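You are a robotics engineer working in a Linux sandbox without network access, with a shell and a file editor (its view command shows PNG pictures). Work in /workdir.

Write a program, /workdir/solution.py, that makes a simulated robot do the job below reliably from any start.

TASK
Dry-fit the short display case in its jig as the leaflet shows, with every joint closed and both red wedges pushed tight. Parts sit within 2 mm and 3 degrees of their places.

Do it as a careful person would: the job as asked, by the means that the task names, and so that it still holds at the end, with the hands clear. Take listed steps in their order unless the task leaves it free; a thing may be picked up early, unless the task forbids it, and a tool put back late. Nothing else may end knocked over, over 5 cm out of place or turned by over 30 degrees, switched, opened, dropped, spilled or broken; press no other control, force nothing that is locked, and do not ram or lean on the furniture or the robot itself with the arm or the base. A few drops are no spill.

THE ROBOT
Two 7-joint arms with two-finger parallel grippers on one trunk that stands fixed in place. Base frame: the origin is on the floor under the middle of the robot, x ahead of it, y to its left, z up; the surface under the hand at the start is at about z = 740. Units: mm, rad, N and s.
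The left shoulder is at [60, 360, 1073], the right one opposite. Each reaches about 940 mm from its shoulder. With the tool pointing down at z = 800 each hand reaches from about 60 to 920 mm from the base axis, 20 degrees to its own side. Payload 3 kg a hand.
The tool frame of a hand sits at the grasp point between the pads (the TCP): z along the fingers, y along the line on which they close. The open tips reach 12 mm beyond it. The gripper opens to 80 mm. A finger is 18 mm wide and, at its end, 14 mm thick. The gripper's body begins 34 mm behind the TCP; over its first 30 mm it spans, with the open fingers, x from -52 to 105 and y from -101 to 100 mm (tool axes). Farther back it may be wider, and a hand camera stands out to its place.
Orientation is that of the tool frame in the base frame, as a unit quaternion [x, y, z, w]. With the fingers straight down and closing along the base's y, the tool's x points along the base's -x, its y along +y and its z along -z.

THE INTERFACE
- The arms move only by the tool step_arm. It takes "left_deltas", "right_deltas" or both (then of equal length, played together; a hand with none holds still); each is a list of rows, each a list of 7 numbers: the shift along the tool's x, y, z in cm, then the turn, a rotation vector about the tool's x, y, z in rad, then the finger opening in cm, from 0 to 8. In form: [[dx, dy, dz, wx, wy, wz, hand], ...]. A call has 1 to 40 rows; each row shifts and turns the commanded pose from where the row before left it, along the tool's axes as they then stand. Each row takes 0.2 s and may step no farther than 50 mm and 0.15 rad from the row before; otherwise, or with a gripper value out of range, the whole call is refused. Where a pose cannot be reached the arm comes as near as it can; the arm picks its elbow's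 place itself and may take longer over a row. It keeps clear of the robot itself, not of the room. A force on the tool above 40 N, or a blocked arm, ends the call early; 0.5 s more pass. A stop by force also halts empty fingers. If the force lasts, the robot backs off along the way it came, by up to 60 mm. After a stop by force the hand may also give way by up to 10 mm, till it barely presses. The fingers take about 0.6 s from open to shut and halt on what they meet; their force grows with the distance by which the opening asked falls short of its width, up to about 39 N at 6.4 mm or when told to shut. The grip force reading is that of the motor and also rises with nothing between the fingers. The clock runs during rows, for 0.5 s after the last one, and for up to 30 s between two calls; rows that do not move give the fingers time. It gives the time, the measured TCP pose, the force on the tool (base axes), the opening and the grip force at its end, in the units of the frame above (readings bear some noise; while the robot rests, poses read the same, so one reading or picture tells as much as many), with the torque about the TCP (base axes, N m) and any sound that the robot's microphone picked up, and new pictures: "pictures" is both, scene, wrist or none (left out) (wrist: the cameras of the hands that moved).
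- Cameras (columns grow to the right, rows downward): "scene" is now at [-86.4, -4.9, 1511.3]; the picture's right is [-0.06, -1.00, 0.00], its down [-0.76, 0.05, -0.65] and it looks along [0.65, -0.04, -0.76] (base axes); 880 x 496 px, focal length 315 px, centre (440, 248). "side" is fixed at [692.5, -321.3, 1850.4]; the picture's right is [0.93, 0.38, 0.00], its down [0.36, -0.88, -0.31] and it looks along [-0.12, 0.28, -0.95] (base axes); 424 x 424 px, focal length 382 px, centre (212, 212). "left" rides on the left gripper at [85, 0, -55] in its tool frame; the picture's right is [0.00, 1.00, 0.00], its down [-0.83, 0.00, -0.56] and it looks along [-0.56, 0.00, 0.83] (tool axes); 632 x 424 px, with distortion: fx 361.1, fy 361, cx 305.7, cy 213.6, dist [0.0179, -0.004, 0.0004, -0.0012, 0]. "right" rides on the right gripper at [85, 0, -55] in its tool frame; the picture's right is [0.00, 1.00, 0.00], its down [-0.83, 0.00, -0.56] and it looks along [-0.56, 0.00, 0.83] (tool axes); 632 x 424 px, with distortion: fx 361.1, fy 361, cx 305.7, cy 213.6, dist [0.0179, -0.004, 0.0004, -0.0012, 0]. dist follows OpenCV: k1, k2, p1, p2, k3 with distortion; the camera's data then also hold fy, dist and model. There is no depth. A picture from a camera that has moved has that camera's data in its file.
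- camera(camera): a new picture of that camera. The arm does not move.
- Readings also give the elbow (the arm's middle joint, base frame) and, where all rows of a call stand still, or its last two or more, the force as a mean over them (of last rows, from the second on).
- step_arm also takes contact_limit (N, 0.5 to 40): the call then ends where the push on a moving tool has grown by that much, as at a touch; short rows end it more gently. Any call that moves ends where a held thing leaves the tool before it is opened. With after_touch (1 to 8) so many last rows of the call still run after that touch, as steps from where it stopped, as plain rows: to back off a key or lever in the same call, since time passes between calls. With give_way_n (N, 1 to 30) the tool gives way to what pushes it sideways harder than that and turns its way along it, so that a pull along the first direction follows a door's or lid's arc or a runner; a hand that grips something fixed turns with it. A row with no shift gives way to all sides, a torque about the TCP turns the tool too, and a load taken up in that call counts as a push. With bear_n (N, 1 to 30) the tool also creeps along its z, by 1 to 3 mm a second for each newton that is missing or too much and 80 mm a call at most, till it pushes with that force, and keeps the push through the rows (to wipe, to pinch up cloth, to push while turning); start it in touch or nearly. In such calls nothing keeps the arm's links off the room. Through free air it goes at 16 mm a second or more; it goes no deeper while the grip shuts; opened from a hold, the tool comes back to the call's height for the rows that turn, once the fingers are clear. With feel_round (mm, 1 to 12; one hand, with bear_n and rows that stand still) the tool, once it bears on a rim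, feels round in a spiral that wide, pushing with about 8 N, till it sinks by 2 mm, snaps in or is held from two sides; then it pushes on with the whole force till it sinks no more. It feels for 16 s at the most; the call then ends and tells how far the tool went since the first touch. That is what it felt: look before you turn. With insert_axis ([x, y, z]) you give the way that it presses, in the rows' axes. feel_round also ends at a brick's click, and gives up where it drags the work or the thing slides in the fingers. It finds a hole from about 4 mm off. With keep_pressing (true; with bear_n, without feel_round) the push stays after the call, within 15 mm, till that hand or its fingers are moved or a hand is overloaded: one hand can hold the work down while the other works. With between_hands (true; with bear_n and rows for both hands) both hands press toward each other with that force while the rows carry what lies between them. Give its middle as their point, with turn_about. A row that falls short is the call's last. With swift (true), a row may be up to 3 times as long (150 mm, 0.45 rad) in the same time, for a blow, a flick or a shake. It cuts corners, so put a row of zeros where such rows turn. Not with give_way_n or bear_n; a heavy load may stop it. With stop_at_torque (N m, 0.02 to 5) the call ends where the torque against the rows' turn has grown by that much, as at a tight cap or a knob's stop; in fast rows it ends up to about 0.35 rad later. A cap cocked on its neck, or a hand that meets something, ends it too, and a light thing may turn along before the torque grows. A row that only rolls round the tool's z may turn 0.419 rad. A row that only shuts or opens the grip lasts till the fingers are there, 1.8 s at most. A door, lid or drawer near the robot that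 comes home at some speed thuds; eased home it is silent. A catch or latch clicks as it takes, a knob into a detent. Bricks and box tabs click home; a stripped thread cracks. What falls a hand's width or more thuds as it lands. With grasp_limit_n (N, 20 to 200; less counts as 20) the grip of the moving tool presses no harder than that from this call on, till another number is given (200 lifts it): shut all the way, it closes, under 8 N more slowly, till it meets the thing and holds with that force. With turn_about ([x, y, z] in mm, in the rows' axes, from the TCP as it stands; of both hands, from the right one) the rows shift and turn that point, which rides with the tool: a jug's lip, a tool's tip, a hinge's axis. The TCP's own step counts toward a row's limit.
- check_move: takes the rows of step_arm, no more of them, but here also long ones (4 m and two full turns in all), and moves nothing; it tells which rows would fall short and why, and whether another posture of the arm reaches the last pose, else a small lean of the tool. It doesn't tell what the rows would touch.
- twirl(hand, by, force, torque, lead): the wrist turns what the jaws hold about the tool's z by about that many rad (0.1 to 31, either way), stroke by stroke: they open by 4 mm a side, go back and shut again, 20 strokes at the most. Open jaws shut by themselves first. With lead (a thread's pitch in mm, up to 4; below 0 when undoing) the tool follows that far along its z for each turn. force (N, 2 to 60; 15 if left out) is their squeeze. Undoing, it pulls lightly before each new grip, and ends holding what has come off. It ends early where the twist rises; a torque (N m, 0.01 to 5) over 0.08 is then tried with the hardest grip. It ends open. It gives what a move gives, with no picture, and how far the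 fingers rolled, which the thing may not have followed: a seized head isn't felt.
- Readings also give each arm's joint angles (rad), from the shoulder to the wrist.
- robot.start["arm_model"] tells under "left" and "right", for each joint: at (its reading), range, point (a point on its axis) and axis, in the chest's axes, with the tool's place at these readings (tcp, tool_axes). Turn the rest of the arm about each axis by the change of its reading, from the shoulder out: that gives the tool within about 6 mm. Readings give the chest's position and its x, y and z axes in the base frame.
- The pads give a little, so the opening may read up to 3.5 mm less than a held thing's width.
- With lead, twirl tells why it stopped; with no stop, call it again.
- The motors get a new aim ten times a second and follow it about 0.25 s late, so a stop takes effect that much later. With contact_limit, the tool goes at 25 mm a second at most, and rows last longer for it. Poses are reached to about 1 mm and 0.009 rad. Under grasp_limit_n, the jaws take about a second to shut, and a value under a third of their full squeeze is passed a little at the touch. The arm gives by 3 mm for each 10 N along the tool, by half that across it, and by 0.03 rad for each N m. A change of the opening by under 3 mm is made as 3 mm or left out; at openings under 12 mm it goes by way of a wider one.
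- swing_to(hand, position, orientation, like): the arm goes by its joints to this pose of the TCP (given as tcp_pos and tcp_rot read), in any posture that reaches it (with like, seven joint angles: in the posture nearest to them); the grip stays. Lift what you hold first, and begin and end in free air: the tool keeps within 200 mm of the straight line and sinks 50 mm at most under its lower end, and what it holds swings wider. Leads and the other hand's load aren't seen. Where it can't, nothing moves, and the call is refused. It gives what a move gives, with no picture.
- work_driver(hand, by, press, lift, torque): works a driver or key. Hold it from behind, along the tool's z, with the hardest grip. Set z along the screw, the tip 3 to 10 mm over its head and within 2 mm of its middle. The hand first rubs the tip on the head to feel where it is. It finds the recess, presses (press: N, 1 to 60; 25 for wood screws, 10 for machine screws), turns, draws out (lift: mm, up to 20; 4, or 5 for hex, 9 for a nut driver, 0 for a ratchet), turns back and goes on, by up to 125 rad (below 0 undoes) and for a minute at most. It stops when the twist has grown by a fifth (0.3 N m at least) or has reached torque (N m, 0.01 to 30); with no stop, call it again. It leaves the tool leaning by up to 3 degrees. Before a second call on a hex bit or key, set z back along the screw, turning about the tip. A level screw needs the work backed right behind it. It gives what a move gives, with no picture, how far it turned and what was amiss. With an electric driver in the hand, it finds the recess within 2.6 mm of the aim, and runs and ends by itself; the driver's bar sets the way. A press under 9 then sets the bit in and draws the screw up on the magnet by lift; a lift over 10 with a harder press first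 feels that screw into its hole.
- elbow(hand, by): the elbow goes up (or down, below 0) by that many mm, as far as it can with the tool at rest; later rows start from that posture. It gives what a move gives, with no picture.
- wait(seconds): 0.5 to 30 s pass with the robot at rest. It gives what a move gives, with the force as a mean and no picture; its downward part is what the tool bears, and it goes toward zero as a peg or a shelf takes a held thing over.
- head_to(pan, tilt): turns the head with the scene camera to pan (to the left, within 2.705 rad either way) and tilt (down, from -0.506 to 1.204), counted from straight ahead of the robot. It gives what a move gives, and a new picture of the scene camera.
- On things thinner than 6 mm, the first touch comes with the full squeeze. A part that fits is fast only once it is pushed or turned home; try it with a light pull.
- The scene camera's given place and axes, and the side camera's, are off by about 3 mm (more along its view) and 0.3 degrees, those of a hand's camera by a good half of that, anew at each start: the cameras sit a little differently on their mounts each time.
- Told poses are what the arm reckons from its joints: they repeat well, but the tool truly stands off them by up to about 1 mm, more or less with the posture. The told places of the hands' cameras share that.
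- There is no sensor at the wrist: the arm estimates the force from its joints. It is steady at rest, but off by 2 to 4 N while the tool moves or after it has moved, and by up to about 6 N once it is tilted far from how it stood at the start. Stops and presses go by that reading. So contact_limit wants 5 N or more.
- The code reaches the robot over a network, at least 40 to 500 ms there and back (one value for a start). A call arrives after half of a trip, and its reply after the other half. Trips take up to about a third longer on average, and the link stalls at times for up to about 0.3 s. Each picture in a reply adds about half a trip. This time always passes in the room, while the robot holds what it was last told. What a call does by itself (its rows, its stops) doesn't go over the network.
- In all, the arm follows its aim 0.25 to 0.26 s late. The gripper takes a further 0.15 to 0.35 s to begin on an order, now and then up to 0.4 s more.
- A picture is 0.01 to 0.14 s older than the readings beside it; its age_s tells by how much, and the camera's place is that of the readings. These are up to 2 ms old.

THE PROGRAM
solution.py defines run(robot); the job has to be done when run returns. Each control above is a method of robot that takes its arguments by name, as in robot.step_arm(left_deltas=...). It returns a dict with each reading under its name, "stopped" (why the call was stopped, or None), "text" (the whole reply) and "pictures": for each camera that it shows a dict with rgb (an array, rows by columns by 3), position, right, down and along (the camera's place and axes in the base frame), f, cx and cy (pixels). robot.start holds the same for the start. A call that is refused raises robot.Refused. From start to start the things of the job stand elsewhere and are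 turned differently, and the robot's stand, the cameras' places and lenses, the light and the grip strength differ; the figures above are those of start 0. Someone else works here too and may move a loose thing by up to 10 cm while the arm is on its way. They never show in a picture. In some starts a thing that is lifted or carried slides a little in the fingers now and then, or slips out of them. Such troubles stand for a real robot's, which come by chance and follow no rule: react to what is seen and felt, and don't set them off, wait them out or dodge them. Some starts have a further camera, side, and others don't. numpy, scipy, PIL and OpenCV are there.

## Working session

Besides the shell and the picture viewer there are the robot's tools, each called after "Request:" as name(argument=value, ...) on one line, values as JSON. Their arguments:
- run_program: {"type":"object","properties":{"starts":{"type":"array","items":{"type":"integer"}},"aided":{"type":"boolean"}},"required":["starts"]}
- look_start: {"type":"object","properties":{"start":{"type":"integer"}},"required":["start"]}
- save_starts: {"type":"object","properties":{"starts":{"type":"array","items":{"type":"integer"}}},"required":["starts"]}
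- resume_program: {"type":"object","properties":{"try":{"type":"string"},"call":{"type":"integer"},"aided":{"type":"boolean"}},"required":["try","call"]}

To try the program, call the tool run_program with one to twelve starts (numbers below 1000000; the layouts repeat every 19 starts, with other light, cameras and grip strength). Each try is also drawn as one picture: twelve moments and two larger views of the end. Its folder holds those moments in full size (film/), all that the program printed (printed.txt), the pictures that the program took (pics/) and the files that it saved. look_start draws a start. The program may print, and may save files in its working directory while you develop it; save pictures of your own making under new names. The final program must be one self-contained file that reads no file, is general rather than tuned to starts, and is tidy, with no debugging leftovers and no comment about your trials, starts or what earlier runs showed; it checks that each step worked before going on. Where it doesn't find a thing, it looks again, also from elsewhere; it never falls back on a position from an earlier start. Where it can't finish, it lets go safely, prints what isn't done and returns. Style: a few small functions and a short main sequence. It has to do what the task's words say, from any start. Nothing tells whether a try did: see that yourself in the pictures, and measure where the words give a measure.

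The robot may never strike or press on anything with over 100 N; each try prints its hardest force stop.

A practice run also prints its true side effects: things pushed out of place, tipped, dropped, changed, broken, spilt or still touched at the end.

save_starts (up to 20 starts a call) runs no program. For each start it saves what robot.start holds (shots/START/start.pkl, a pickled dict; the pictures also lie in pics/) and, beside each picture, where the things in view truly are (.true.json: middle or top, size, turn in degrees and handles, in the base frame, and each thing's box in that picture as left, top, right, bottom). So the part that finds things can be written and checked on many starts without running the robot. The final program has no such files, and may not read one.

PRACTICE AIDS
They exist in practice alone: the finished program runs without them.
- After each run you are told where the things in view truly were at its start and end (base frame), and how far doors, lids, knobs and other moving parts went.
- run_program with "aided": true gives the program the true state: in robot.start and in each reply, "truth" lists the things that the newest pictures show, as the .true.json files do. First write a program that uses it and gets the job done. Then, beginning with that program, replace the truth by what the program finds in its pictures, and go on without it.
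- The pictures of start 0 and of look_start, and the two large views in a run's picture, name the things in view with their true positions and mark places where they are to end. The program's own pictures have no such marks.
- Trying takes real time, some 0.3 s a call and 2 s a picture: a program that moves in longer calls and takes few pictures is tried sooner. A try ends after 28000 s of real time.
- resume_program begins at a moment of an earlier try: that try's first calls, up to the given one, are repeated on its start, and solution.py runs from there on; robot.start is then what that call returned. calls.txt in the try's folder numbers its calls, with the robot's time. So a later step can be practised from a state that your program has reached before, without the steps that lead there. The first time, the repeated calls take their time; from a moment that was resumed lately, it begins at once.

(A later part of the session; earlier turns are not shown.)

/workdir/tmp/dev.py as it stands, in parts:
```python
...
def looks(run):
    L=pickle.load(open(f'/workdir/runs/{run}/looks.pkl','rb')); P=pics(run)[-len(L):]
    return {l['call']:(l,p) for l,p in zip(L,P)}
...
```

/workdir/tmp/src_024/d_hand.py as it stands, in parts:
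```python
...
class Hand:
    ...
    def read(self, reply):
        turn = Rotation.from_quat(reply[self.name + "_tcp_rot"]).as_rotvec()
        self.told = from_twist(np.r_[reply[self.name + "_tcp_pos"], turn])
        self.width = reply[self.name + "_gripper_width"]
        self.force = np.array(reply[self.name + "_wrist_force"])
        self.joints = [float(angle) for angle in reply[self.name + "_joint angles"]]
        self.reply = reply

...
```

```bash
cd /workdir; grep -vE "steer|anchor|unw" runs/024_start34/log.txt | head -75 | cut -c1-200
```

```text
c39 calibrated 16 (589.45,109.85,751.89 yaw 0.04 tilt 0.01,-0.00) [np.float64(0.99), np.float64(0.99), np.float64(0.93), np.float64(0.93), np.float64(0.97), np.float64(0.88)]
c39 == 0 the far side t = 84.7
c41 sight side left 7 (f0 x0 z43 p0 t0 o26 yaw -92) (428.97,-33.00,740.11 yaw -92.25 tilt -0.08,0.02) 0.98 moved [-0.17 0.14 0.23 0.02 0.09 0.02]
c45   gripped 16.0 [ 0.5  0.4 -1.5] [-0.34 0.27 -0.69 0.02 -0.40 0.02]
c47   STOP stopped in row 4 (left hand): the held thing left the tool; the commanded pose is now the measured one [ 0.3 -2.5 -0.5] [453.1 -19.  861.5]
c47 TROUBLE a part slipped out of the left hand [('side', '(453.12,-18.61,817.81 yaw -92.27 tilt -0.08,0.01)', 0.0)]
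c73   still there? end False (555.51,-137.69,739.92 yaw -175.25 tilt -0.02,0.15) 0.9 3.6
c73   seek side [444.23 -44.38]
c85   fallen side (408.25,-43.31,744.36 yaw -84.88 tilt 0.04,-56.95) 0.44
c85   seek side [436.15 -28.43]
c97   fallen side (415.66,-72.91,746.20 yaw -84.56 tilt 0.02,-44.77) 0.75
c97   seek end [ 556.08 -142.79]
c110   fallen end (559.06,-137.46,791.71 yaw -175.69 tilt 0.18,0.09) 0.95
c110 == 0 the far side t = 332.4
c110 rescue end face 2 -1
c113 sight end left 22 (f2 x-56 z43 p0 t0 o26 yaw 4) (558.98,-137.33,791.86 yaw -175.60 tilt 0.14,0.11) 0.98 moved [-0.07 -0.14 -0.15 -0.02 -0.04 -0.09]
c117   gripped 15.8 [ 0.7  0.5 -1. ] [0.37 0.07 -0.48 0.13 -0.08 -0.19]
c121   offered 0.9 [0.42 -0.13 0.08 -0.12 0.18 0.49]
c125   gripped 51.8 [-0.5  0.8  2.1] [0.32 -0.29 -0.50 0.19 0.04 0.02]
c132   offered 0.85 [0.55 -0.12 -0.99 -0.36 0.56 -0.37]
c136   gripped 15.8 [-0.7 -1.5 -2.7] [-0.22 -0.77 -0.53 -0.30 -0.05 -0.15]
c138 put aside end (601.22,-119.92,740.00 yaw -0.83 tilt 0.00,0.00)
c142   gauge 0.89 [-0.11 -0.14 0.10 0.02 -0.02 -0.01] (-55.87,-0.15,43.66 yaw -0.01 tilt 0.03,0.02)
c143   STOP stopped in row 14 (left hand): the force on the tool changed by as much as was asked; the commanded pose now l [ 0.6 -1.8 -0.4] [ 545.9 -119.3  804.2]
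c143 TROUBLE a part slipped out of the left hand [('end', '(601.85,-120.34,760.65 yaw -0.91 tilt 0.09,-0.02)', 0.0)]
c170   still there? side False (415.66,-72.91,746.20 yaw -84.56 tilt 0.02,-44.77) 0.74 0.4
c170   seek end [ 595.48 -119.54]
c182   fallen end (595.88,-119.59,791.43 yaw -0.38 tilt 0.03,-0.06) 0.95
c182 == 0 the far side t = 555.9
c182 rescue end face 2 -1
c185 sight end left 22 (f2 x-56 z43 p0 t0 o26 yaw 180) (595.43,-119.54,791.90 yaw -0.34 tilt 0.07,-0.04) 0.97 moved [0.45 0.05 -0.46 -0.02 0.04 -0.04]
c189   gripped 15.8 [-0.2 -1.1  0.1] [0.38 0.11 -0.27 0.04 0.07 -0.11]
c193   offered 0.92 [1.08 -0.73 0.56 -0.01 0.03 0.31]
c197   gripped 51.8 [-0.1  0.7  0.5] [-0.11 0.07 -0.39 0.04 -0.24 -0.20]
c203   offered 0.85 [0.10 -0.66 -1.09 0.05 0.13 -0.34]
c207   gripped 15.8 [ 1.  -1.5 -3.5] [0.16 0.48 0.75 -0.15 -0.04 0.12]
c209 put aside end (600.68,-118.51,740.00 yaw -0.54 tilt 0.00,0.00)
c213   gauge 0.89 [0.21 -0.09 0.43 0.02 -0.07 -0.01] (-55.98,-0.10,42.64 yaw -0.01 tilt -0.04,0.02)
c214   lead True [ 0.5   0.36 -1.24] 0.10 -0.04 0.10] [-0.6 -0.5  0.1]
c215   lead True [ 1.44 -0.13  2.81] 0.10 -0.50 0.21] [-1.5  1.8  5.4]
c217 rescue side face 1 -1
c219 sight side left 68 (f1 x-56 z14 p0 t-12 o60 yaw -84) (415.37,-72.96,745.65 yaw -84.61 tilt 0.08,-44.81) 0.67 moved [0.02 0.25 -0.58 -0.06 -0.06 -0.03]
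c223   gripped 53.0 [-1.8 -0.6 -0.5] [0.30 0.50 0.00 -0.07 0.03 0.01]
c227   offered 0.64 [0.14 -1.41 0.02 -0.20 0.11 -0.17]
c231   gripped 16.5 [-2.2 -2.3  1.6] [0.17 -0.54 -0.33 0.47 -0.07 0.44]
c233 put aside side (725.38,18.54,740.00 yaw -90.71 tilt 0.00,0.00)
c237   gauge 0.54 [0.04 0.04 -0.15 -0.02 0.02 0.15] (-56.06,-0.10,43.26 yaw -179.85 tilt -0.10,0.02)
c237   slid? 0.54 [0.04 0.04 -0.15 -0.02 0.02 0.15]
c238   lead True [-0.09  0.84  0.1 ] -0.02 0.07 -0.25] [-0.5  2.9 -0.9]
c239   lead True [0.07 0.5  2.28] 0.06 0.15 -0.25] [0.1 1.6 2.9]
c244 sight side left 6 (f0 x0 z43 p0 t0 o26 yaw -91) (724.76,19.86,740.16 yaw -90.72 tilt -0.17,0.08) 0.88 moved [-0.81 -0.70 0.39 0.02 0.02 0.24]
c248   gripped 16.0 [ 1.5 -0.4 -0.6] [-0.54 -0.59 0.86 0.01 0.07 0.25]
c251   gauge 1.0 [-0.25 -0.08 0.42 -0.08 -0.05 -0.01] (0.21,-0.02,42.56 yaw -0.01 tilt -0.12,-0.08)
c252   STOP stopped in row 12 (left hand): the force on the tool changed by as much as was asked; the commanded pose now l [ 1.3 -0.3 -1. ] [659.  105.9 805.3]
c252   lead False [ 0.04 -0.34  7.38] 0.15 0.46 0.12] [ 1.3 -0.3 -1. ]
c253   STOP stopped in row 6 (left hand): the force on the tool changed by as much as was asked; the commanded pose now li [ 1.4  0.  -1. ] [658.7 106.7 805.4]
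c253   lead False [-0.26  0.1  13.98] 0.15 -0.03 0.12] [ 1.4  0.  -1. ]
c253 TROUBLE the side did not come down where it should [('side', '(658.69,107.00,763.38 yaw -89.84 tilt 0.03,0.16)', 16.0)]
c253 put aside side (733.69,107.00,740.00 yaw -89.84 tilt 0.00,0.00)
c255   gauge 0.49 [0.04 1.18 -0.03 0.00 0.00 0.21] (0.25,1.16,42.53 yaw 0.21 tilt -0.12,-0.08)
c255   slid? 1.0 [-0.11 0.01 -0.08 -0.02 5.96 -0.02]
c256   lead True [-0.34 -0.41 -0.44] 0.10 -0.16 -0.14] [ 1.5 -0.2 -3.3]
c257   lead True [ 0.57 -0.48  2.96] 0.10 0.01 -0.22] [0.3 1.8 3.5]
c284   seek side [708.82 163.63]
c297   fallen side (733.97,142.35,791.98 yaw 90.08 tilt 0.01,-0.34) 0.7
c297 == 0 the far side t = 894.3
c297 rescue side face 2 -1
c301 sight side left 22 (f2 x-56 z43 p0 t0 o26 yaw -90) (733.91,142.45,792.44 yaw 90.06 tilt -0.07,-0.33) 0.98 moved [-0.11 0.06 -0.45 -0.00 -0.09 0.02]
c305   gripped 16.0 [-0.2  0.4 -0.5] [-0.87 0.71 -1.29 -0.07 -0.16 0.39]
c309   offered 0.39 [0.25 -0.40 1.09 0.23 -0.00 -0.06]
c313   gripped 52.0 [-0.1  0.4  2.3] [0.54 -0.10 0.12 0.15 0.16 -0.31]
c319   offered 0.29 [-0.28 0.37 -0.01 0.05 0.06 0.50]
c323   gripped 16.0 [ 0.1 -0.1 -1.4] [-0.69 -0.05 0.04 0.06 0.17 0.05]
c325 put aside side (724.99,6.68,740.00 yaw -89.79 tilt 0.00,0.00)
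c328   gauge 0.7 [-0.03 -0.10 -0.60 -0.00 0.11 -0.10] (-55.38,-0.01,42.31 yaw -0.10 tilt -0.05,-0.00)
```

```bash
cd /workdir; grep -B14 -A8 "wedge is not tight" runs/024_start32/log.txt | cut -c1-180; grep -B8 "TROUBLE the board did not" runs/025_start43/log.txt | cut -c1-200;  grep -B3 "TROUBLE a part slipped" runs/024_start{38,39,41,34,33}/log.txt | cut -c9-190
```

```text
c306   lead True [-0.75 -0.35 -0.83] -0.20 -0.08 0.17] [-0.8 -0.7 -1.2]
c307   lead True [-0.32 -0.11  1.96] -0.12 -0.01 0.10] [-0.9 -2.5  7.1]
c312   measured wedge (-135.93,19.57,-0.55 yaw -90.06 tilt 0.03,0.11) 0.99
c312 anchor [0.40 -0.07 0.17 -0.01 0.05 0.01]
c316   push wedge 0 True -135.93 -> -100.82 of -100.09 [-1.9  1.1  0.3] right
c318   measured wedge (-100.61,16.87,-0.73 yaw -89.73 tilt -0.03,0.22) 1.0
c318 anchor [0.38 -0.19 0.45 -0.03 0.06 0.01]
c321   measured wedge (-100.56,16.87,-0.77 yaw -89.82 tilt -0.04,0.29) 0.96
c321 anchor [0.50 -0.37 0.37 -0.02 0.03 0.02]
c324   STOP right hand out of reach, approached as far as the arm can: row 24 (row 24: joint 1, 2 at its end (1 is at the  [ 0.4 -0.9 -0.7] [492.2  96.9 775.3]
c325   STOP right hand out of reach, approached as far as the arm can: row 8 (row 8: joint 1, 2 at its end (1 is at the sh [ 0.6 -0.1 -1.9] [491.3  99.1 775.5]
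c325   push wedge 1 False 16.87 -> 92.93 of 126 [ 0.6 -0.1 -1.9] right
c327   measured wedge (-102.13,92.43,-0.64 yaw -90.07 tilt -0.05,0.38) 0.97
c327 anchor [0.15 -0.23 0.66 -0.05 0.01 0.01]
c327 TROUBLE a wedge is not tight []
c362 == 10 the wedges t = 873.7
c364   measured wedge (-102.12,92.45,-0.60 yaw -90.10 tilt 0.00,0.44) 0.98
c364 anchor [0.18 -0.02 0.52 -0.03 0.01 -0.01]
c368   STOP stopped in row 22 (right hand): the force on the tool changed by as much as was asked; the commanded pose now  [ 0.7 -3.6 -0.8] [490.8 122.7 775.3]
c368   push wedge 1 False 92.45 -> 116.5 of 126 [ 0.7 -3.6 -0.8] right
c370   measured wedge (-100.38,115.61,-0.67 yaw -89.88 tilt 0.05,0.40) 0.99
c370 anchor [0.07 -0.14 0.61 -0.06 -0.01 0.01]
c370 == 11 the wedges t = 894.0
c190 == 6 the boards t = 423.1
c192 sight board left 31 (f0 x-64 z14 p0 t0 o58 yaw -1) (511.64,538.65,755.30 yaw -0.99 tilt -0.01,-0.04) 0.98 moved [0.86 -0.05 -0.26 -0.00 0.03 -0.07]
c196   gripped 46.4 [ 0.7 -1.2  1. ] [-0.65 0.35 0.00 0.07 -0.01 -0.07]
c199 anchor [0.21 -0.42 -0.03 0.02 -0.01 0.01]
c199   gauge 0.83 [-0.50 -0.29 -0.40 -0.02 0.05 0.08] (-63.84,-0.37,13.96 yaw 0.08 tilt 0.06,-0.02)
c199   slid? 0.97 [-3.04 -0.32 2.55 -0.04 -5.76 0.04]
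c200   lead True [-0.66 -0.   -0.86] -0.12 -0.36 -0.28] [ 1.6 -1.   1.9]
c201   lead True [-0.45 -0.06 -0.86] 0.35 -0.02 -0.19] [ 1.9 -1.1  4. ]
c201 TROUBLE the board did not come down where it should [('board', '(573.22,-12.86,754.62 yaw -0.18 tilt 0.02,0.36)', 46.4)]
_start38/log.txt-c185 sight board left 31 (f0 x-64 z14 p0 t0 o58 yaw -8) (551.63,496.54,755.69 yaw -8.04 tilt -0.03,0.02) 0.99 moved [0.55 0.47 -0.24 -0.00 0.04 0.18]
_start38/log.txt-c189   gripped 46.3 [-0.1  0.6 -0.7] [0.23 -0.32 -0.47 0.25 -0.04 -0.02]
_start38/log.txt-c191   STOP stopped in row 5 (left hand): the held thing left the tool; the commanded pose is now the measured one [ 0.   0.3 -0.5] [484.1 444.5 830.6]
_start38/log.txt:c191 TROUBLE a part slipped out of the left hand [('board', '(547.77,436.39,815.62 yaw -7.34 tilt -0.18,0.34)', 0.0)]

_start38/log.txt-c238 sight board left 31 (f0 x-64 z14 p0 t-0 o58 yaw -5) (545.99,496.56,755.87 yaw 174.87 tilt 0.13,-1.08) 0.99 moved [-0.26 0.41 -0.46 0.02 -0.03 -0.07]
_start38/log.txt-c242   gripped 46.5 [-0.7  1.3  0.9] [-0.66 -0.15 -0.29 -0.06 0.04 0.14]
_start38/log.txt-c244   STOP stopped in row 11 (left hand): the held thing left the tool; the commanded pose is now the measured one [-1.7  1.8  0.8] [471.8 258.7 831.6]
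_start38/log.txt:c244 TROUBLE a part slipped out of the left hand [('board', '(535.08,255.68,817.03 yaw -2.86 tilt 0.02,0.57)', 0.5)]

_start39/log.txt-c162 sight board left 30 (f0 x-64 z14 p0 t0 o58 yaw -7) (678.02,442.61,755.97 yaw -6.55 tilt 0.03,0.04) 0.98 moved [0.31 0.10 0.16 0.00 -0.06 -0.03]
_start39/log.txt-c166   gripped 46.2 [-0.2 -0.4  0.4] [-0.44 0.34 -0.26 -0.09 -0.30 0.10]
_start39/log.txt-c167   STOP stopped in row 5 (left hand): the held thing left the tool; the commanded pose is now the measured one [ 0.5 -1.2  0.1] [614.2 449.7 795.8]
_start39/log.txt:c167 TROUBLE a part slipped out of the left hand [('board', '(677.38,442.37,781.40 yaw -6.65 tilt 0.15,0.14)', 28.2)]

_start39/log.txt-c237 sight board left 31 (f0 x-64 z14 p0 t0 o58 yaw -7) (513.19,540.10,755.75 yaw -6.53 tilt 0.03,-0.03) 0.99 moved [0.81 -0.15 0.00 -0.01 -0.00 -0.02]
_start39/log.txt-c241   gripped 46.2 [-1.1  0.9  1.3] [-0.10 0.03 0.31 -0.03 0.03 0.01]
_start39/log.txt-c242   STOP stopped in row 5 (left hand): the held thing left the tool; the commanded pose is now the measured one [ 0.5  0.2 -0.8] [449.8 547.5 795. ]
_start39/log.txt:c242 TROUBLE a part slipped out of the left hand [('board', '(513.32,540.22,781.17 yaw -6.54 tilt 0.15,0.01)', 19.5)]

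_start41/log.txt-c60 sight end left 4 (f0 x0 z43 p0 t0 o26 yaw -175) (509.03,-118.62,740.17 yaw -175.29 tilt 0.01,0.11) 0.93 moved [0.32 0.68 0.05 -0.04 0.03 0.00]
_start41/log.txt-c64   gripped 15.8 [-0.4 -0.9  1.8] [0.35 0.19 -0.13 0.11 0.01 0.01]
_start41/log.txt-c66   STOP stopped in row 22 (left hand): the held thing left the tool; the commanded pose is now the measured one [ 0.4  0.  -1.5] [512.1 197.3 859.8]
_start41/log.txt:c66 TROUBLE a part slipped out of the left hand [('end', '(512.41,197.13,816.67 yaw -29.07 tilt 0.01,0.00)', 0.0)]

_start41/log.txt-c553 sight divider left 1 (f0 x0 z34 p0 t0 o14 yaw 0) (464.45,314.96,740.13 yaw 0.42 tilt 0.05,0.05) 0.99 moved [0.12 -0.08 0.19 0.00 -0.01 -0.00]
_start41/log.txt-c557   gripped 5.4 [-0.9 -2.2  3.2] [0.22 -0.23 0.53 0.05 -0.06 0.08]
_start41/log.txt-c559   STOP stopped in row 9 (left hand): the held thing left the tool; the commanded pose is now the measured one [-0.8 -1.5  0.6] [539.7 217.8 848.7]
_start41/log.txt:c559 TROUBLE a part slipped out of the left hand [('divider', '(539.88,217.87,815.23 yaw 0.34 tilt -0.06,0.11)', 0.0)]

_start41/log.txt-c1251 sight divider left 2 (f0 x0 z34 p0 t0 o14 yaw 0) (540.20,317.86,739.98 yaw 0.01 tilt 0.12,-0.02) 1.0 moved [-0.05 0.03 0.14 0.01 -0.01 -0.03]
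_start41/log.txt-c1255   gripped 5.2 [-1.2 -4.6 -0.4] [-0.17 0.73 0.08 -0.13 -0.22 -0.10]
_start41/log.txt-c1257   STOP stopped in row 6 (left hand): the held thing left the tool; the commanded pose is now the measured one [-0.9 -1.1 -0.9] [540.4 237.8 850.3]
_start41/log.txt:c1257 TROUBLE a part slipped out of the left hand [('divider', '(540.16,237.80,816.39 yaw -0.00 tilt -0.11,0.00)', 0.0)]

_start34/log.txt-c41 sight side left 7 (f0 x0 z43 p0 t0 o26 yaw -92) (428.97,-33.00,740.11 yaw -92.25 tilt -0.08,0.02) 0.98 moved [-0.17 0.14 0.23 0.02 0.09 0.02]
_start34/log.txt-c45   gripped 16.0 [ 0.5  0.4 -1.5] [-0.34 0.27 -0.69 0.02 -0.40 0.02]
_start34/log.txt-c47   STOP stopped in row 4 (left hand): the held thing left the tool; the commanded pose is now the measured one [ 0.3 -2.5 -0.5] [453.1 -19.  861.5]
_start34/log.txt:c47 TROUBLE a part slipped out of the left hand [('side', '(453.12,-18.61,817.81 yaw -92.27 tilt -0.08,0.01)', 0.0)]

_start34/log.txt-c140   unwound [-0.16 -0.63 -0.27  2.62 -0.17  1.13 -0.32] [ 380.4 -520.6 1079.6] None
_start34/log.txt-c142   gauge 0.89 [-0.11 -0.14 0.10 0.02 -0.02 -0.01] (-55.87,-0.15,43.66 yaw -0.01 tilt 0.03,0.02)
_start34/log.txt-c143   STOP stopped in row 14 (left hand): the force on the tool changed by as much as was asked; the commanded pose now l [ 0.6 -1.8 -0.4] [ 545.9 -119.3  804.2]
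_start34/log.txt:c143 TROUBLE a part slipped out of the left hand [('end', '(601.85,-120.34,760.65 yaw -0.91 tilt 0.09,-0.02)', 0.0)]

_start33/log.txt-c802 sight divider left 1 (f0 x0 z34 p0 t-0 o14 yaw 0) (515.51,264.53,740.01 yaw -179.86 tilt 0.02,-0.42) 0.88 moved [-0.08 0.33 0.12 -0.00 -0.01 0.10]
_start33/log.txt-c806   gripped 5.1 [ 0.8 -1.3 -0.2] [0.02 0.32 -0.79 -0.04 0.21 0.03]
_start33/log.txt-c808   STOP stopped in row 8 (left hand): the held thing left the tool; the commanded pose is now the measured one [-1.1 -1.   0.3] [589.  170.6 851.1]
_start33/log.txt:c808 TROUBLE a part slipped out of the left hand [('divider', '(589.00,170.67,816.31 yaw 0.34 tilt -0.02,0.12)', 0.0)]
```

```bash
cd /workdir; cat tmp/dev.py tmp/t11.py tmp/t19.py tmp/t22.py; grep -E "seek|fallen|still there|TROUBLE" runs/024_start39/log.txt | tail -22 | head -14 | cut -c1-150;  grep -E "seek|fallen|still there|TROUBLE" runs/024_start40/log.txt | tail -8 | cut -c1-150; grep -E "seek|fallen|still there|TROUBLE" runs/024_start41/log.txt | tail -6 | cut -c1-150; grep -E "seek|fallen|still there|TROUBLE" runs/024_start38/log.txt | tail -4 | cut -c1-150
```

```text
import sys,json,glob,pickle,time,numpy as np,cv2
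from PIL import Image
np.set_printoptions(precision=2,suppress=True,linewidth=170)
import os
for f in ('a_shapes','b_vision','c_find','d_hand','e_plan'):
    if os.path.exists(f'/workdir/src/{f}.py'): exec(compile(open(f'/workdir/src/{f}.py').read(),f,'exec'))
def loadpic(f):
    c=json.load(open(f.replace('.png','.json')))
    for k in ('position','right','down','along','dist'):
        if k in c: c[k]=np.array(c[k],float)
    c['rgb']=np.asarray(Image.open(f).convert('RGB')); return c
KIND={'grooved cherry side':('side',0),'cherry end piece':('end',-90),'red wedge':('wedge',0),'walnut back board':('board',90),'short maple divider':('divider',90)}
def truth(s):
    T=json.load(open(f'/workdir/shots/{s%19}/pics/000_scene.true.json'))['things']
    return [Body(KIND[t['name']][0],pose(*t['centre'][:2],t['foot_top_z'][0],np.radians(t['yaw']+KIND[t['name']][1]))) for t in T]
OFF={'left':np.array([.1,.6,-.65]),'right':np.array([0,1.05,.6])}
def oldview(f,m,opening):
    c=loadpic(f); n=m.told.copy(); n[:3,3]=85,0,-55
    return View(c,m,opening,(camera_pose(c)@inv(n))[:3,3]-OFF['left' if 'left' in f else 'right'])
def loadviews(run,s,n=9):
    d=pickle.load(open(f'/workdir/shots/{s}/start.pkl','rb')); out={}
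    for h in('left','right'):
        T=from_twist(np.r_[d[h+'_tcp_pos'],Rotation.from_quat(d[h+'_tcp_rot']).as_rotvec()])
        m=Mount(inv(T)@camera_pose(d['pictures'][h]))
        out[h]=[oldview(f,m,80.1) for f in sorted(glob.glob(f'{run}/pics/*_{h}.png'))[1:1+n]]
    return out
def draw(view,bodies,sc=2,gamma=.75):
    im=cv2.resize(((view.image.clip(0,255)/255)**gamma*255).astype('uint8'),None,fx=sc,fy=sc,interpolation=cv2.INTER_CUBIC)
    for b in bodies:
        seen=view.visible(b,bodies)
        for p in view.project(apply(view.placed(b),b.shape.points[seen])): cv2.circle(im,tuple(int(v) for v in ((p+.5)*sc-.5).round()),1 if sc>=2 else 0,(0,255,255),-1)
    return im[::-1,::-1]
def sheet(ims,cols,out='/workdir/tmp/a.png'):
    ims=list(ims)
    while len(ims)%cols: ims.append(np.zeros_like(ims[0]))
    Image.fromarray(np.vstack([np.hstack(ims[i:i+cols]) for i in range(0,len(ims),cols)])).save(out)
STARTS=[1,2,3,5,6,7,9,12,14,15,16,17]
def survey_views(s,n=6):
    V=loadviews(f'/workdir/runs/006_start{s}',s,n)
    for h in V: V[h][0].mount.grey=np.median(np.concatenate([v.image[v.free][::7] for v in V[h][:6]]),0)
    return V
def show(p): return f'({p[0,3]:.2f},{p[1,3]:.2f},{p[2,3]:.2f} yaw {np.degrees(yaw_of(p)):.2f} tilt {np.degrees(p[2,0]):.2f},{np.degrees(p[2,1]):.2f})'
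def state(run,k):
    S=pickle.load(open(f'/workdir/runs/{run}/state{k}.pkl','rb')); M={}
    for n,h in zip(('left','right'),S['hands']):
        M[n]=Mount(h['mt']); M[n].pose=h['mp']; M[n].grey=h['grey']
    B=[Body('jig',S['jig']),Body('leaflet',S['leaflet'])]
    for kind,at,f in S['parts']: B.append(Body(kind,at)); B[-1].fitted=f
    return M,B
def pics(run): return sorted(f for f in glob.glob(f'/workdir/runs/{run}/pics/*.png') if 'left' in f or 'right' in f)
def viewof(f,M,opening=80): return oldview(f,M['left' if 'left' in f else 'right'],opening)
def tw(m): return '[' + ' '.join(f'{v:.2f}' for v in to_twist(m) * [1, 1, 1, 57.3, 57.3, 57.3]) + ']'
def log(*a): print(*a)

def looks(run):
    L=pickle.load(open(f'/workdir/runs/{run}/looks.pkl','rb')); P=pics(run)[-len(L):]
    return {l['call']:(l,p) for l,p in zip(L,P)}
def seen(run,call):
    l,p=looks(run)[call]; m=Mount(l['mount'][0]); m.pose,m.grey=l['mount'][1:]
    v=View(loadpic(p),m,l['opening'],l['place']); v.pose=l['pose']; B=[]
    for kind,at,f,h in l['bodies']:
        b=Body(kind,at); b.fitted=f; b.hand=h; B.append(b)
    return v,B
exec(open('/workdir/tmp/dev.py').read())
ims=[]
for a in sys.argv[1:]:
    run,c=a.split(':'); v,B=seen(run,int(c)); ims.append(draw(v,[b for b in B if b.fitted or b.hand] if '+' not in os.environ.get('M','') else B,1 if len(sys.argv)>5 else 1.4))
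sheet(ims,2 if len(ims)<=4 else 3)
exec(open('/workdir/tmp/dev.py').read())
import re
V_=os.environ.get('V')
def log(*a):
    if V_ or 'fallen' in a[0]: print(*a,end='\n' if V_ else ' ')
ims=[]
for arg in sys.argv[1:]:
    run,_,only=arg.partition(':'); T=open(f'runs/{run}/log.txt').read(); L=looks(run)
    for c0,kind,x,y,c1,old in re.findall(r"^c(\d+) +seek (\w+) \[ *([-\d.]+) +([-\d.]+) *\].*?^c(\d+) +fallen \w+ (.*?)$",T,re.M|re.S):
        c0,c1=int(c0),int(c1)
        if only and str(c0) not in only.split(','): continue
        k=[q for q in L if q<=c0][-12:]+[q for q in L if c0<q<=c1]
        V=[seen(run,q)[0] for q in k]; known=seen(run,k[-1])[1]
        t=time.time(); print(run,c0,'was',old[-5:],end=' '); b=find_fallen(V,kind,known,np.array([float(x),float(y)])); print(round(time.time()-t),'s',flush=True)
        if only:
            ims+=[draw(v,[b] if b else [],1) for v in V[-5:-2]]
if ims: sheet(ims,3)
exec(open('/workdir/tmp/dev.py').read())
import re
def log(*a): pass
for arg in sys.argv[1:]:
    run,_,only=arg.partition(':'); T=open(f'runs/{run}/log.txt').read(); L=looks(run); done=[]
    for c0,kind,x,y,c1,old in re.findall(r"^c(\d+) +seek (\w+) \[ *([-\d.]+) +([-\d.]+) *\].*?^c(\d+) +fallen \w+ (.*?)$",T,re.M|re.S):
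        c0,c1=int(c0),int(c1); p=np.array([float(x),float(y)])
        if only and str(c0) not in only.split(','): continue
        if not only and any(k==kind and norm(q-p)<40 for k,q in done): continue
        done.append((kind,p))
        k=[q for q in L if q<=c0][-12:]+[q for q in L if c0<q<=c1]
        V=[seen(run,q)[0] for q in k]; known=seen(run,k[-1])[1]; t=time.time()
        P=hunt(V,kind,known,p-220,(440,440),CELL); foot=pose(*-SHAPES[kind].middle); t=time.time()-t
        b=Body(kind,P[0]@foot); near=clearest(V,b,6)
        flips = [np.eye(4)] + [pose(yaw=np.pi), pose(pitch=np.pi), pose(roll=np.pi)] * (kind not in REVERSIBLE)
        s=best_fit(near,b,[q@f@foot for q in P for f in flips],known,ASKEW)
        print(run[4:],c0,kind,'was',old[-5:].strip(') '),'now',round(s,2),(b.pose@inv(foot))[:3,3].round(),'up',b.pose[2,:3].round(2),'hunt off',round(norm((b.pose@inv(foot)-P[0])[:3,3]),1),round(t),'s',flush=True)
c1086   still there? divider False (506.24,-331.91,749.59 yaw -0.54 tilt 0.01,-0.03) 0.91 2.4
c1086   seek divider [395.17 162.88]
c1099   fallen divider (405.89,16.21,848.72 yaw 83.40 tilt 0.67,-57.01) 0.41
c1099   seek divider [938.96 467.5 ]
c1111   fallen divider (916.82,605.37,829.78 yaw -89.83 tilt 32.29,45.91) 0.61
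c1111 TROUBLE a divider was not found []
c1142   still there? divider False (505.83,-391.83,749.36 yaw -0.48 tilt 0.02,-0.03) 0.93 2.4
c1142   still there? divider False (506.00,-361.91,749.47 yaw -0.46 tilt 0.01,-0.03) 0.95 2.6
c1142   still there? divider False (506.24,-331.91,749.59 yaw -0.54 tilt 0.01,-0.03) 0.97 2.8
c1142   seek divider [366.32 403.15]
c1156   fallen divider (366.16,237.87,822.01 yaw -89.75 tilt 0.58,-8.53) 0.49
c1156   seek divider [366.91  86.05]
c1171   fallen divider (479.64,60.03,735.53 yaw -89.77 tilt 0.22,39.51) 0.63
c1171 TROUBLE a divider was not found []
c681   fallen wedge (910.97,-171.87,740.07 yaw -52.68 tilt -0.13,1.57) 0.92
c685 TROUBLE the wedge cannot be gripped []
c712   seek wedge [ 905.55 -174.38]
c724   fallen wedge (910.84,-171.82,740.14 yaw -52.71 tilt -0.15,1.24) 0.9
c728 TROUBLE the wedge cannot be gripped []
c755   seek wedge [ 913.91 -171.4 ]
c767   fallen wedge (916.02,-170.56,764.45 yaw 119.41 tilt -0.21,-1.13) 0.75
c771 TROUBLE the wedge cannot be gripped []
c1419   fallen divider (537.82,335.84,742.90 yaw 179.98 tilt 0.01,-54.32) 0.89
c1423   still there? divider True (539.96,182.26,763.88 yaw -0.08 tilt 0.05,-0.13) 0.96 4.9
c1423 TROUBLE the divider cannot be gripped []
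c1453   seek divider [536. 317.]
c1468   fallen divider (537.78,335.80,742.80 yaw -0.04 tilt -0.02,54.24) 0.89
c1472 TROUBLE the divider cannot be gripped []
c586 TROUBLE the board cannot be gripped []
c617   seek board [530.29 259.52]
c632   fallen board (529.35,264.06,740.19 yaw -171.65 tilt 0.02,-0.55) 0.99
c636 TROUBLE the board cannot be gripped []
```

```bash
cd /workdir; python - <<'E'
exec(open('/workdir/tmp/dev.py').read())
for r,a,b in (('024_start39',1040,1100),('024_start41',1453,1469),('024_start34',73,98),('024_start40',668,682)):
    print(r,[k for k in looks(r) if a<=k<=b])
E
grep -B12 -m1 "divider was not found" runs/024_start39/log.txt | cut -c1-150 | head -8
```

```text
024_start39 [1040, 1043, 1046, 1049, 1051, 1055, 1058, 1060, 1062, 1064, 1066, 1068, 1071, 1074, 1077, 1080, 1083, 1086, 1089, 1091, 1093, 1095, 1097, 1099]
024_start41 [1453, 1456, 1458, 1462, 1464, 1466, 1468]
024_start34 [73, 75, 77, 79, 81, 83, 85, 87, 89, 91, 93, 95, 97]
024_start40 [669, 671, 673, 675, 677, 679, 681]
c932   still there? divider False (506.73,-271.88,749.53 yaw -0.57 tilt 0.02,0.05) 0.9 3.1
c932   still there? divider False (506.00,-361.91,749.47 yaw -0.46 tilt 0.01,-0.03) 0.95 2.8
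c932   still there? divider False (506.48,-301.96,749.79 yaw -0.55 tilt 0.00,0.02) 0.97 3.0
c932   still there? divider False (506.24,-331.91,749.59 yaw -0.54 tilt 0.01,-0.03) 0.97 3.0
c932   seek divider [366.81 359.26]
c947   fallen divider (540.46,278.91,739.60 yaw 0.35 tilt 0.09,-0.08) 0.98
c947   seek divider [383.08 149.66]
c962   fallen divider (398.53,12.97,812.65 yaw -82.66 tilt 0.41,57.20) 0.81
```

```bash
cd /workdir; python tmp/t11.py 024_start39:1049 024_start39:1086 024_start39:1093 024_start41:1456 024_start41:1462 024_start41:1466 024_start34:77 024_start34:81 024_start34:93
```

```text
(no output)
```

View /workdir/tmp/a.png

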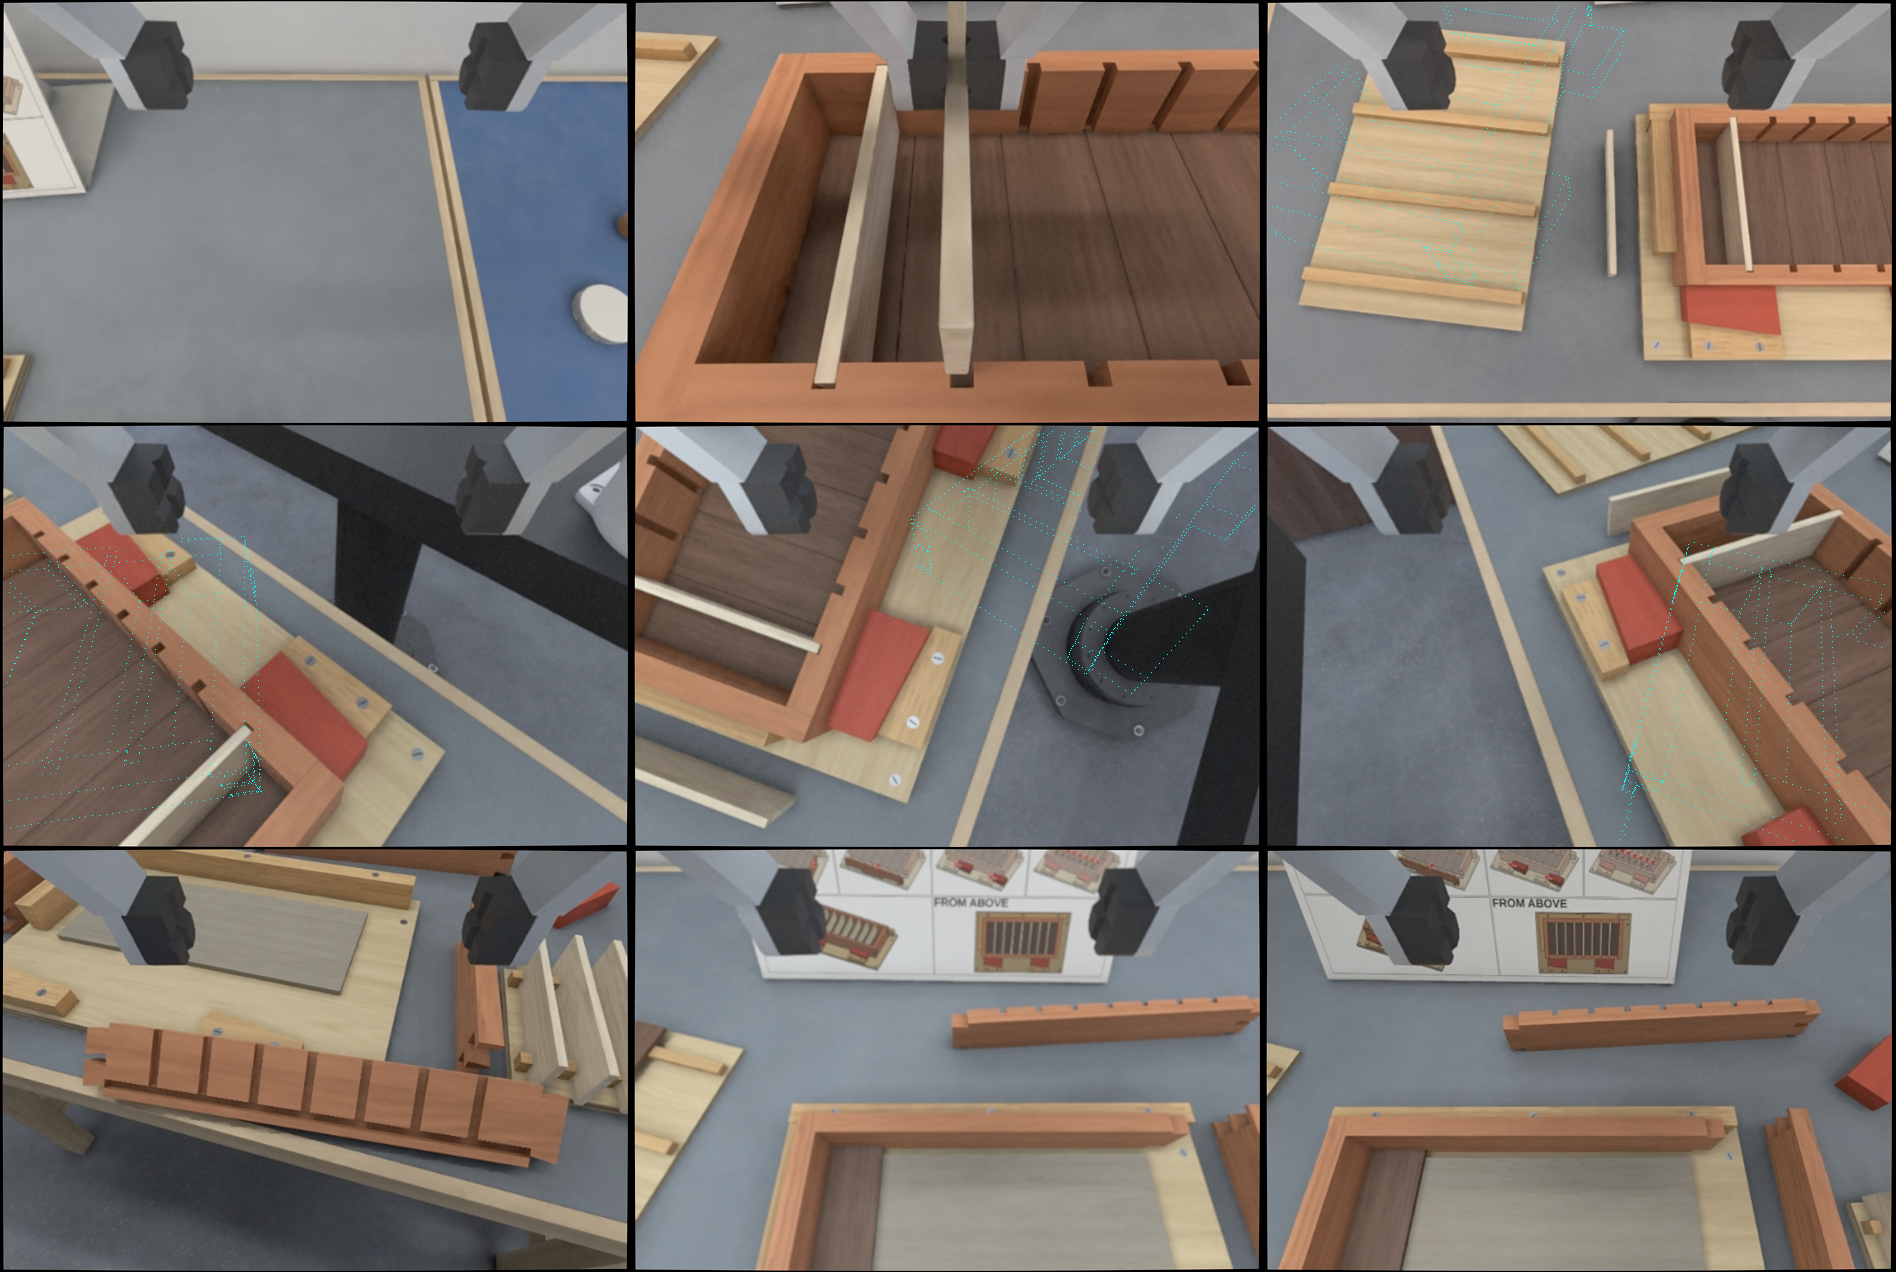

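```bash
cd /workdir; wc src/*.py; cat mk.sh; cat tmp/ed.py; cat src/a_shapes.py
```

```text
  176   987  6972 src/a_shapes.py
  165   948  8160 src/b_vision.py
  250  1854 13542 src/c_find.py
  140   752  6531 src/d_hand.py
  201  1427 10144 src/e_plan.py
  422  2443 19840 src/f_bench.py
  272  1283 11007 src/g_steps.py
   60   305  2763 src/x_dev.py
   32   153  1220 src/x_hand.py
   13    37   634 src/x_survey.py
   34    80  1499 src/x_test.py
 1765 10269 82312 total
#!/bin/bash
# dev build: mk.sh [python lines to append]
cd /workdir
cat src/[a-g]_*.py src/x_dev.py > solution.py
for l in "$@"; do echo "$l" >> solution.py; done
python -m pyflakes solution.py 2>/dev/null; python -c "import solution"
class F:
    def __init__(self,n): self.p='/workdir/src/'+n+'.py'; self.s=open(self.p).read()
    def sub(self,a,b):
        assert self.s.count(a)==1,(self.p,a,self.s.count(a)); self.s=self.s.replace(a,b); return self.save()
    def between(self,a,b,new):
        i=self.s.index(a); j=self.s.index(b,i) if b else len(self.s); self.s=self.s[:i]+new+self.s[j:]; return self.save()
    def save(self): open(self.p,'w').write(self.s); return self
"""Dry-fit the short display case in its jig, in the order of the leaflet.

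Lengths are in mm, angles in rad, and poses are 4 x 4 matrices in the base frame. Every part has
its length along its own x, is gripped across its y, and has its origin in the middle of its foot.
"""
from collections import namedtuple
from contextlib import suppress
from copy import copy
from functools import lru_cache
from itertools import cycle, islice, permutations, product

import cv2
import numpy as np
from scipy import ndimage
from scipy.spatial.transform import Rotation

inv = np.linalg.inv
norm = np.linalg.norm
QUARTER = np.pi / 2


class Trouble(Exception):
    """A step did not work out."""


# ---------------------------------------------------------------- poses and solids

def pose(x=0.0, y=0.0, z=0.0, yaw=0.0, pitch=0.0, roll=0.0):
    matrix = np.eye(4)
    matrix[:3, :3] = Rotation.from_euler("xyz", [roll, pitch, yaw]).as_matrix()
    matrix[:3, 3] = x, y, z
    return matrix


def from_twist(twist):
    matrix = pose(*twist[:3])
    matrix[:3, :3] = Rotation.from_rotvec(twist[3:]).as_matrix()
    return matrix


def to_twist(matrix):
    return np.r_[matrix[:3, 3], Rotation.from_matrix(matrix[:3, :3]).as_rotvec()]


def apply(matrix, points):
    return points @ matrix[:3, :3].T + matrix[:3, 3]


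def yaw_of(matrix):
    return np.arctan2(-matrix[0, 1], matrix[1, 1])


def wrap(angle):
    return (angle + np.pi) % (2 * np.pi) - np.pi


FACES = np.array([(0, 3, 2, 1), (4, 5, 6, 7), (0, 1, 5, 4), (1, 2, 6, 5), (2, 3, 7, 6), (3, 0, 4, 7)])
EDGES = [(0, 1), (1, 2), (2, 3), (3, 0), (4, 5), (5, 6), (6, 7), (7, 4), (0, 4), (1, 5), (2, 6), (3, 7)]


def prism(outline, low, high, order=(0, 1, 2)):
    """The eight corners of a four-sided prism; order deals its coordinates out to x, y and z."""
    return np.array([[*corner, level] for level in (low, high) for corner in outline], float)[:, order]


def box(x0, x1, y0, y1, z0, z1):
    return prism([(x0, y0), (x1, y0), (x1, y1), (x0, y1)], z0, z1)


def planes(solids):
    """Outward normals and offsets of the faces of convex solids."""
    corners = solids[:, FACES]
    normals = np.cross(corners[:, :, 2] - corners[:, :, 0], corners[:, :, 3] - corners[:, :, 1])
    normals /= norm(normals, axis=-1, keepdims=True)
    middles = corners.mean(2)
    normals *= np.sign(((middles - solids.mean(1)[:, None]) * normals).sum(-1))[..., None]
    return normals, (normals * middles).sum(-1)


def clearance(points, solids):
    """For each point, about how far it lies outside the nearest solid."""
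    normals, offsets = planes(solids)
    return (np.tensordot(points, normals, (1, 2)) - offsets).max(-1).min(-1)


def hidden(points, eye, solids):
    """Which points the solids hide from the eye."""
    normals, offsets = planes(solids)
    start = (np.tensordot(points, normals, (1, 2)) - offsets + 0.15).astype(np.float32)
    end = (normals @ eye - offsets + 0.15).astype(np.float32)
    crossing = start / np.where(start == end, 1e-6, start - end)
    enters = np.where(start > 0, np.where(end > 0, 2, crossing), 0).max(-1)
    leaves = np.where((start <= 0) & (end > 0), crossing, 1).min(-1)
    return (enters < leaves).any(-1)


class Shape:
    """A rigid shape made of convex solids, with points and directions sampled along its edges."""

    def __init__(self, solids, spacing=1.2):
        self.solids = np.array(solids)
        self.low, self.high = self.solids.min((0, 1)), self.solids.max((0, 1))
        self.middle = (self.low + self.high) / 2
        points, directions = [], []
        for solid in self.solids:
            for a, b in EDGES:
                span = solid[b] - solid[a]
                count = max(2, int(norm(span) / spacing))
                points += [solid[a] + span * (k + 0.5) / count for k in range(count)]
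                directions += [span / norm(span)] * count
        points, directions = np.array(points), np.array(directions)
        u = np.cross(directions, np.where(abs(directions[:, 2:]) > 0.7, [1, 0, 0], [0, 0, 1]))
        v = np.cross(directions, u)
        filled = sum(clearance(points + 0.15 * (a * u + b * v), self.solids) < 0
                     for a in (-1, 1) for b in (-1, 1))
        self.points, self.directions = points[filled % 2 == 1], directions[filled % 2 == 1]


# ---------------------------------------------------------------- the kit

HOUSINGS = 36.0 * np.arange(-3, 4)


def jig_solids():
    """Plate, far fence, left fence, pad and wedge blocks; the origin is under the case's middle."""
    blocks = [prism([(-141.8, y - 39.8), (-122.2, y - 39.8), (-111.3, y + 39.8), (-141.8, y + 39.8)], 0, 13.7)
              for y in (110, -90)]
    return [box(-144.8, 99.2, -189.9, 189.9, -12, 0), box(80.6, 98.3, -179.8, 179.8, 0, 27.6),
            box(-49.6, 80.6, 160.6, 178.5, 0, 27.6), box(-57.8, 57.8, -140.7, 140.7, 0, 6)] + blocks


def side_solids():
    """A side, with its groove and its housings toward -y."""
    walls = np.r_[-144, np.add.outer(HOUSINGS, [-3.1, 3.1]).ravel(), 144].reshape(-1, 2)
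    tails = [(-144, -160, 7.2, 4.8, 24.0, 21.5), (-144, -160, 30.4, 27.9, 47.0, 44.5),
             (144, 160, 7.2, 4.8, 47.0, 44.5)]
    return ([box(-144, 144, -1.6, 8, 0, 52), box(-144, 144, -8, 0, 0, 5.5)]
            + [box(a, b, -8, 0, 12, 52) for a, b in walls]
            + [prism([(root, a), (tip, b), (tip, c), (root, d)], -8, 8, (0, 2, 1))
               for root, tip, a, b, c, d in tails])


def end_solids():
    """An end piece, with its inner face, where the pins are widest, toward -y."""
    pins = [(0, 0, 4.5, 6.9), (22, 24.5, 27.5, 30), (45.1, 47.5, 52, 52)]
    return [box(-64, 64, -8, 8, 0, 52)] + [
        prism([(-8, a), (8, b), (8, c), (-8, d)], x0, x1, (2, 0, 1))
        for x0, x1 in ((-80, -64), (64, 80)) for a, b, c, d in pins]


SHAPES = {
    "jig": Shape(jig_solids(), 1.6),
    "side": Shape(side_solids()),
    "end": Shape(end_solids()),
    "board": Shape([box(-69.5, 69.5, -23.7, 23.7, 0.3, 5.2)]),
    "wedge": Shape([prism([(-39.9, -9.7), (39.9, -20.7), (39.9, 20.9), (-39.9, 20.9)], 0, 23.9)]),
    "divider": Shape([box(-69.45, 69.45, -2.87, 2.87, 0, 39.8)]),
    "board rack": Shape([box(-160, 160, -108, 108, 0, 6)]
                        + [box(x - 5, x + 5, -105, 105, 6, 15) for x in (-131, -44, 44, 131)], 2),
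    "divider rack": Shape([box(-65, 65, -106, 106, 0, 9)] + [box(x - 5, x + 5, -103, 103, 9, 20) for x in (-47, 47)], 2),
    "leaflet": Shape([prism([(0, 6), (2, 6), (143, 273), (141, 273)], -210, 210, (0, 2, 1))], 2),
}
REVERSIBLE = ("board", "divider")


class Body:
    """A thing of known shape. While a hand holds it, its pose counts from that hand's tool."""

    def __init__(self, kind, at, foreseen=False):
        self.kind, self.shape, self.pose = kind, SHAPES[kind], at
        self.hand = self.way = self.tight = None
        self.fitted, self.foreseen = False, foreseen

    def solids(self):
        return apply(self.pose, self.shape.solids)
```

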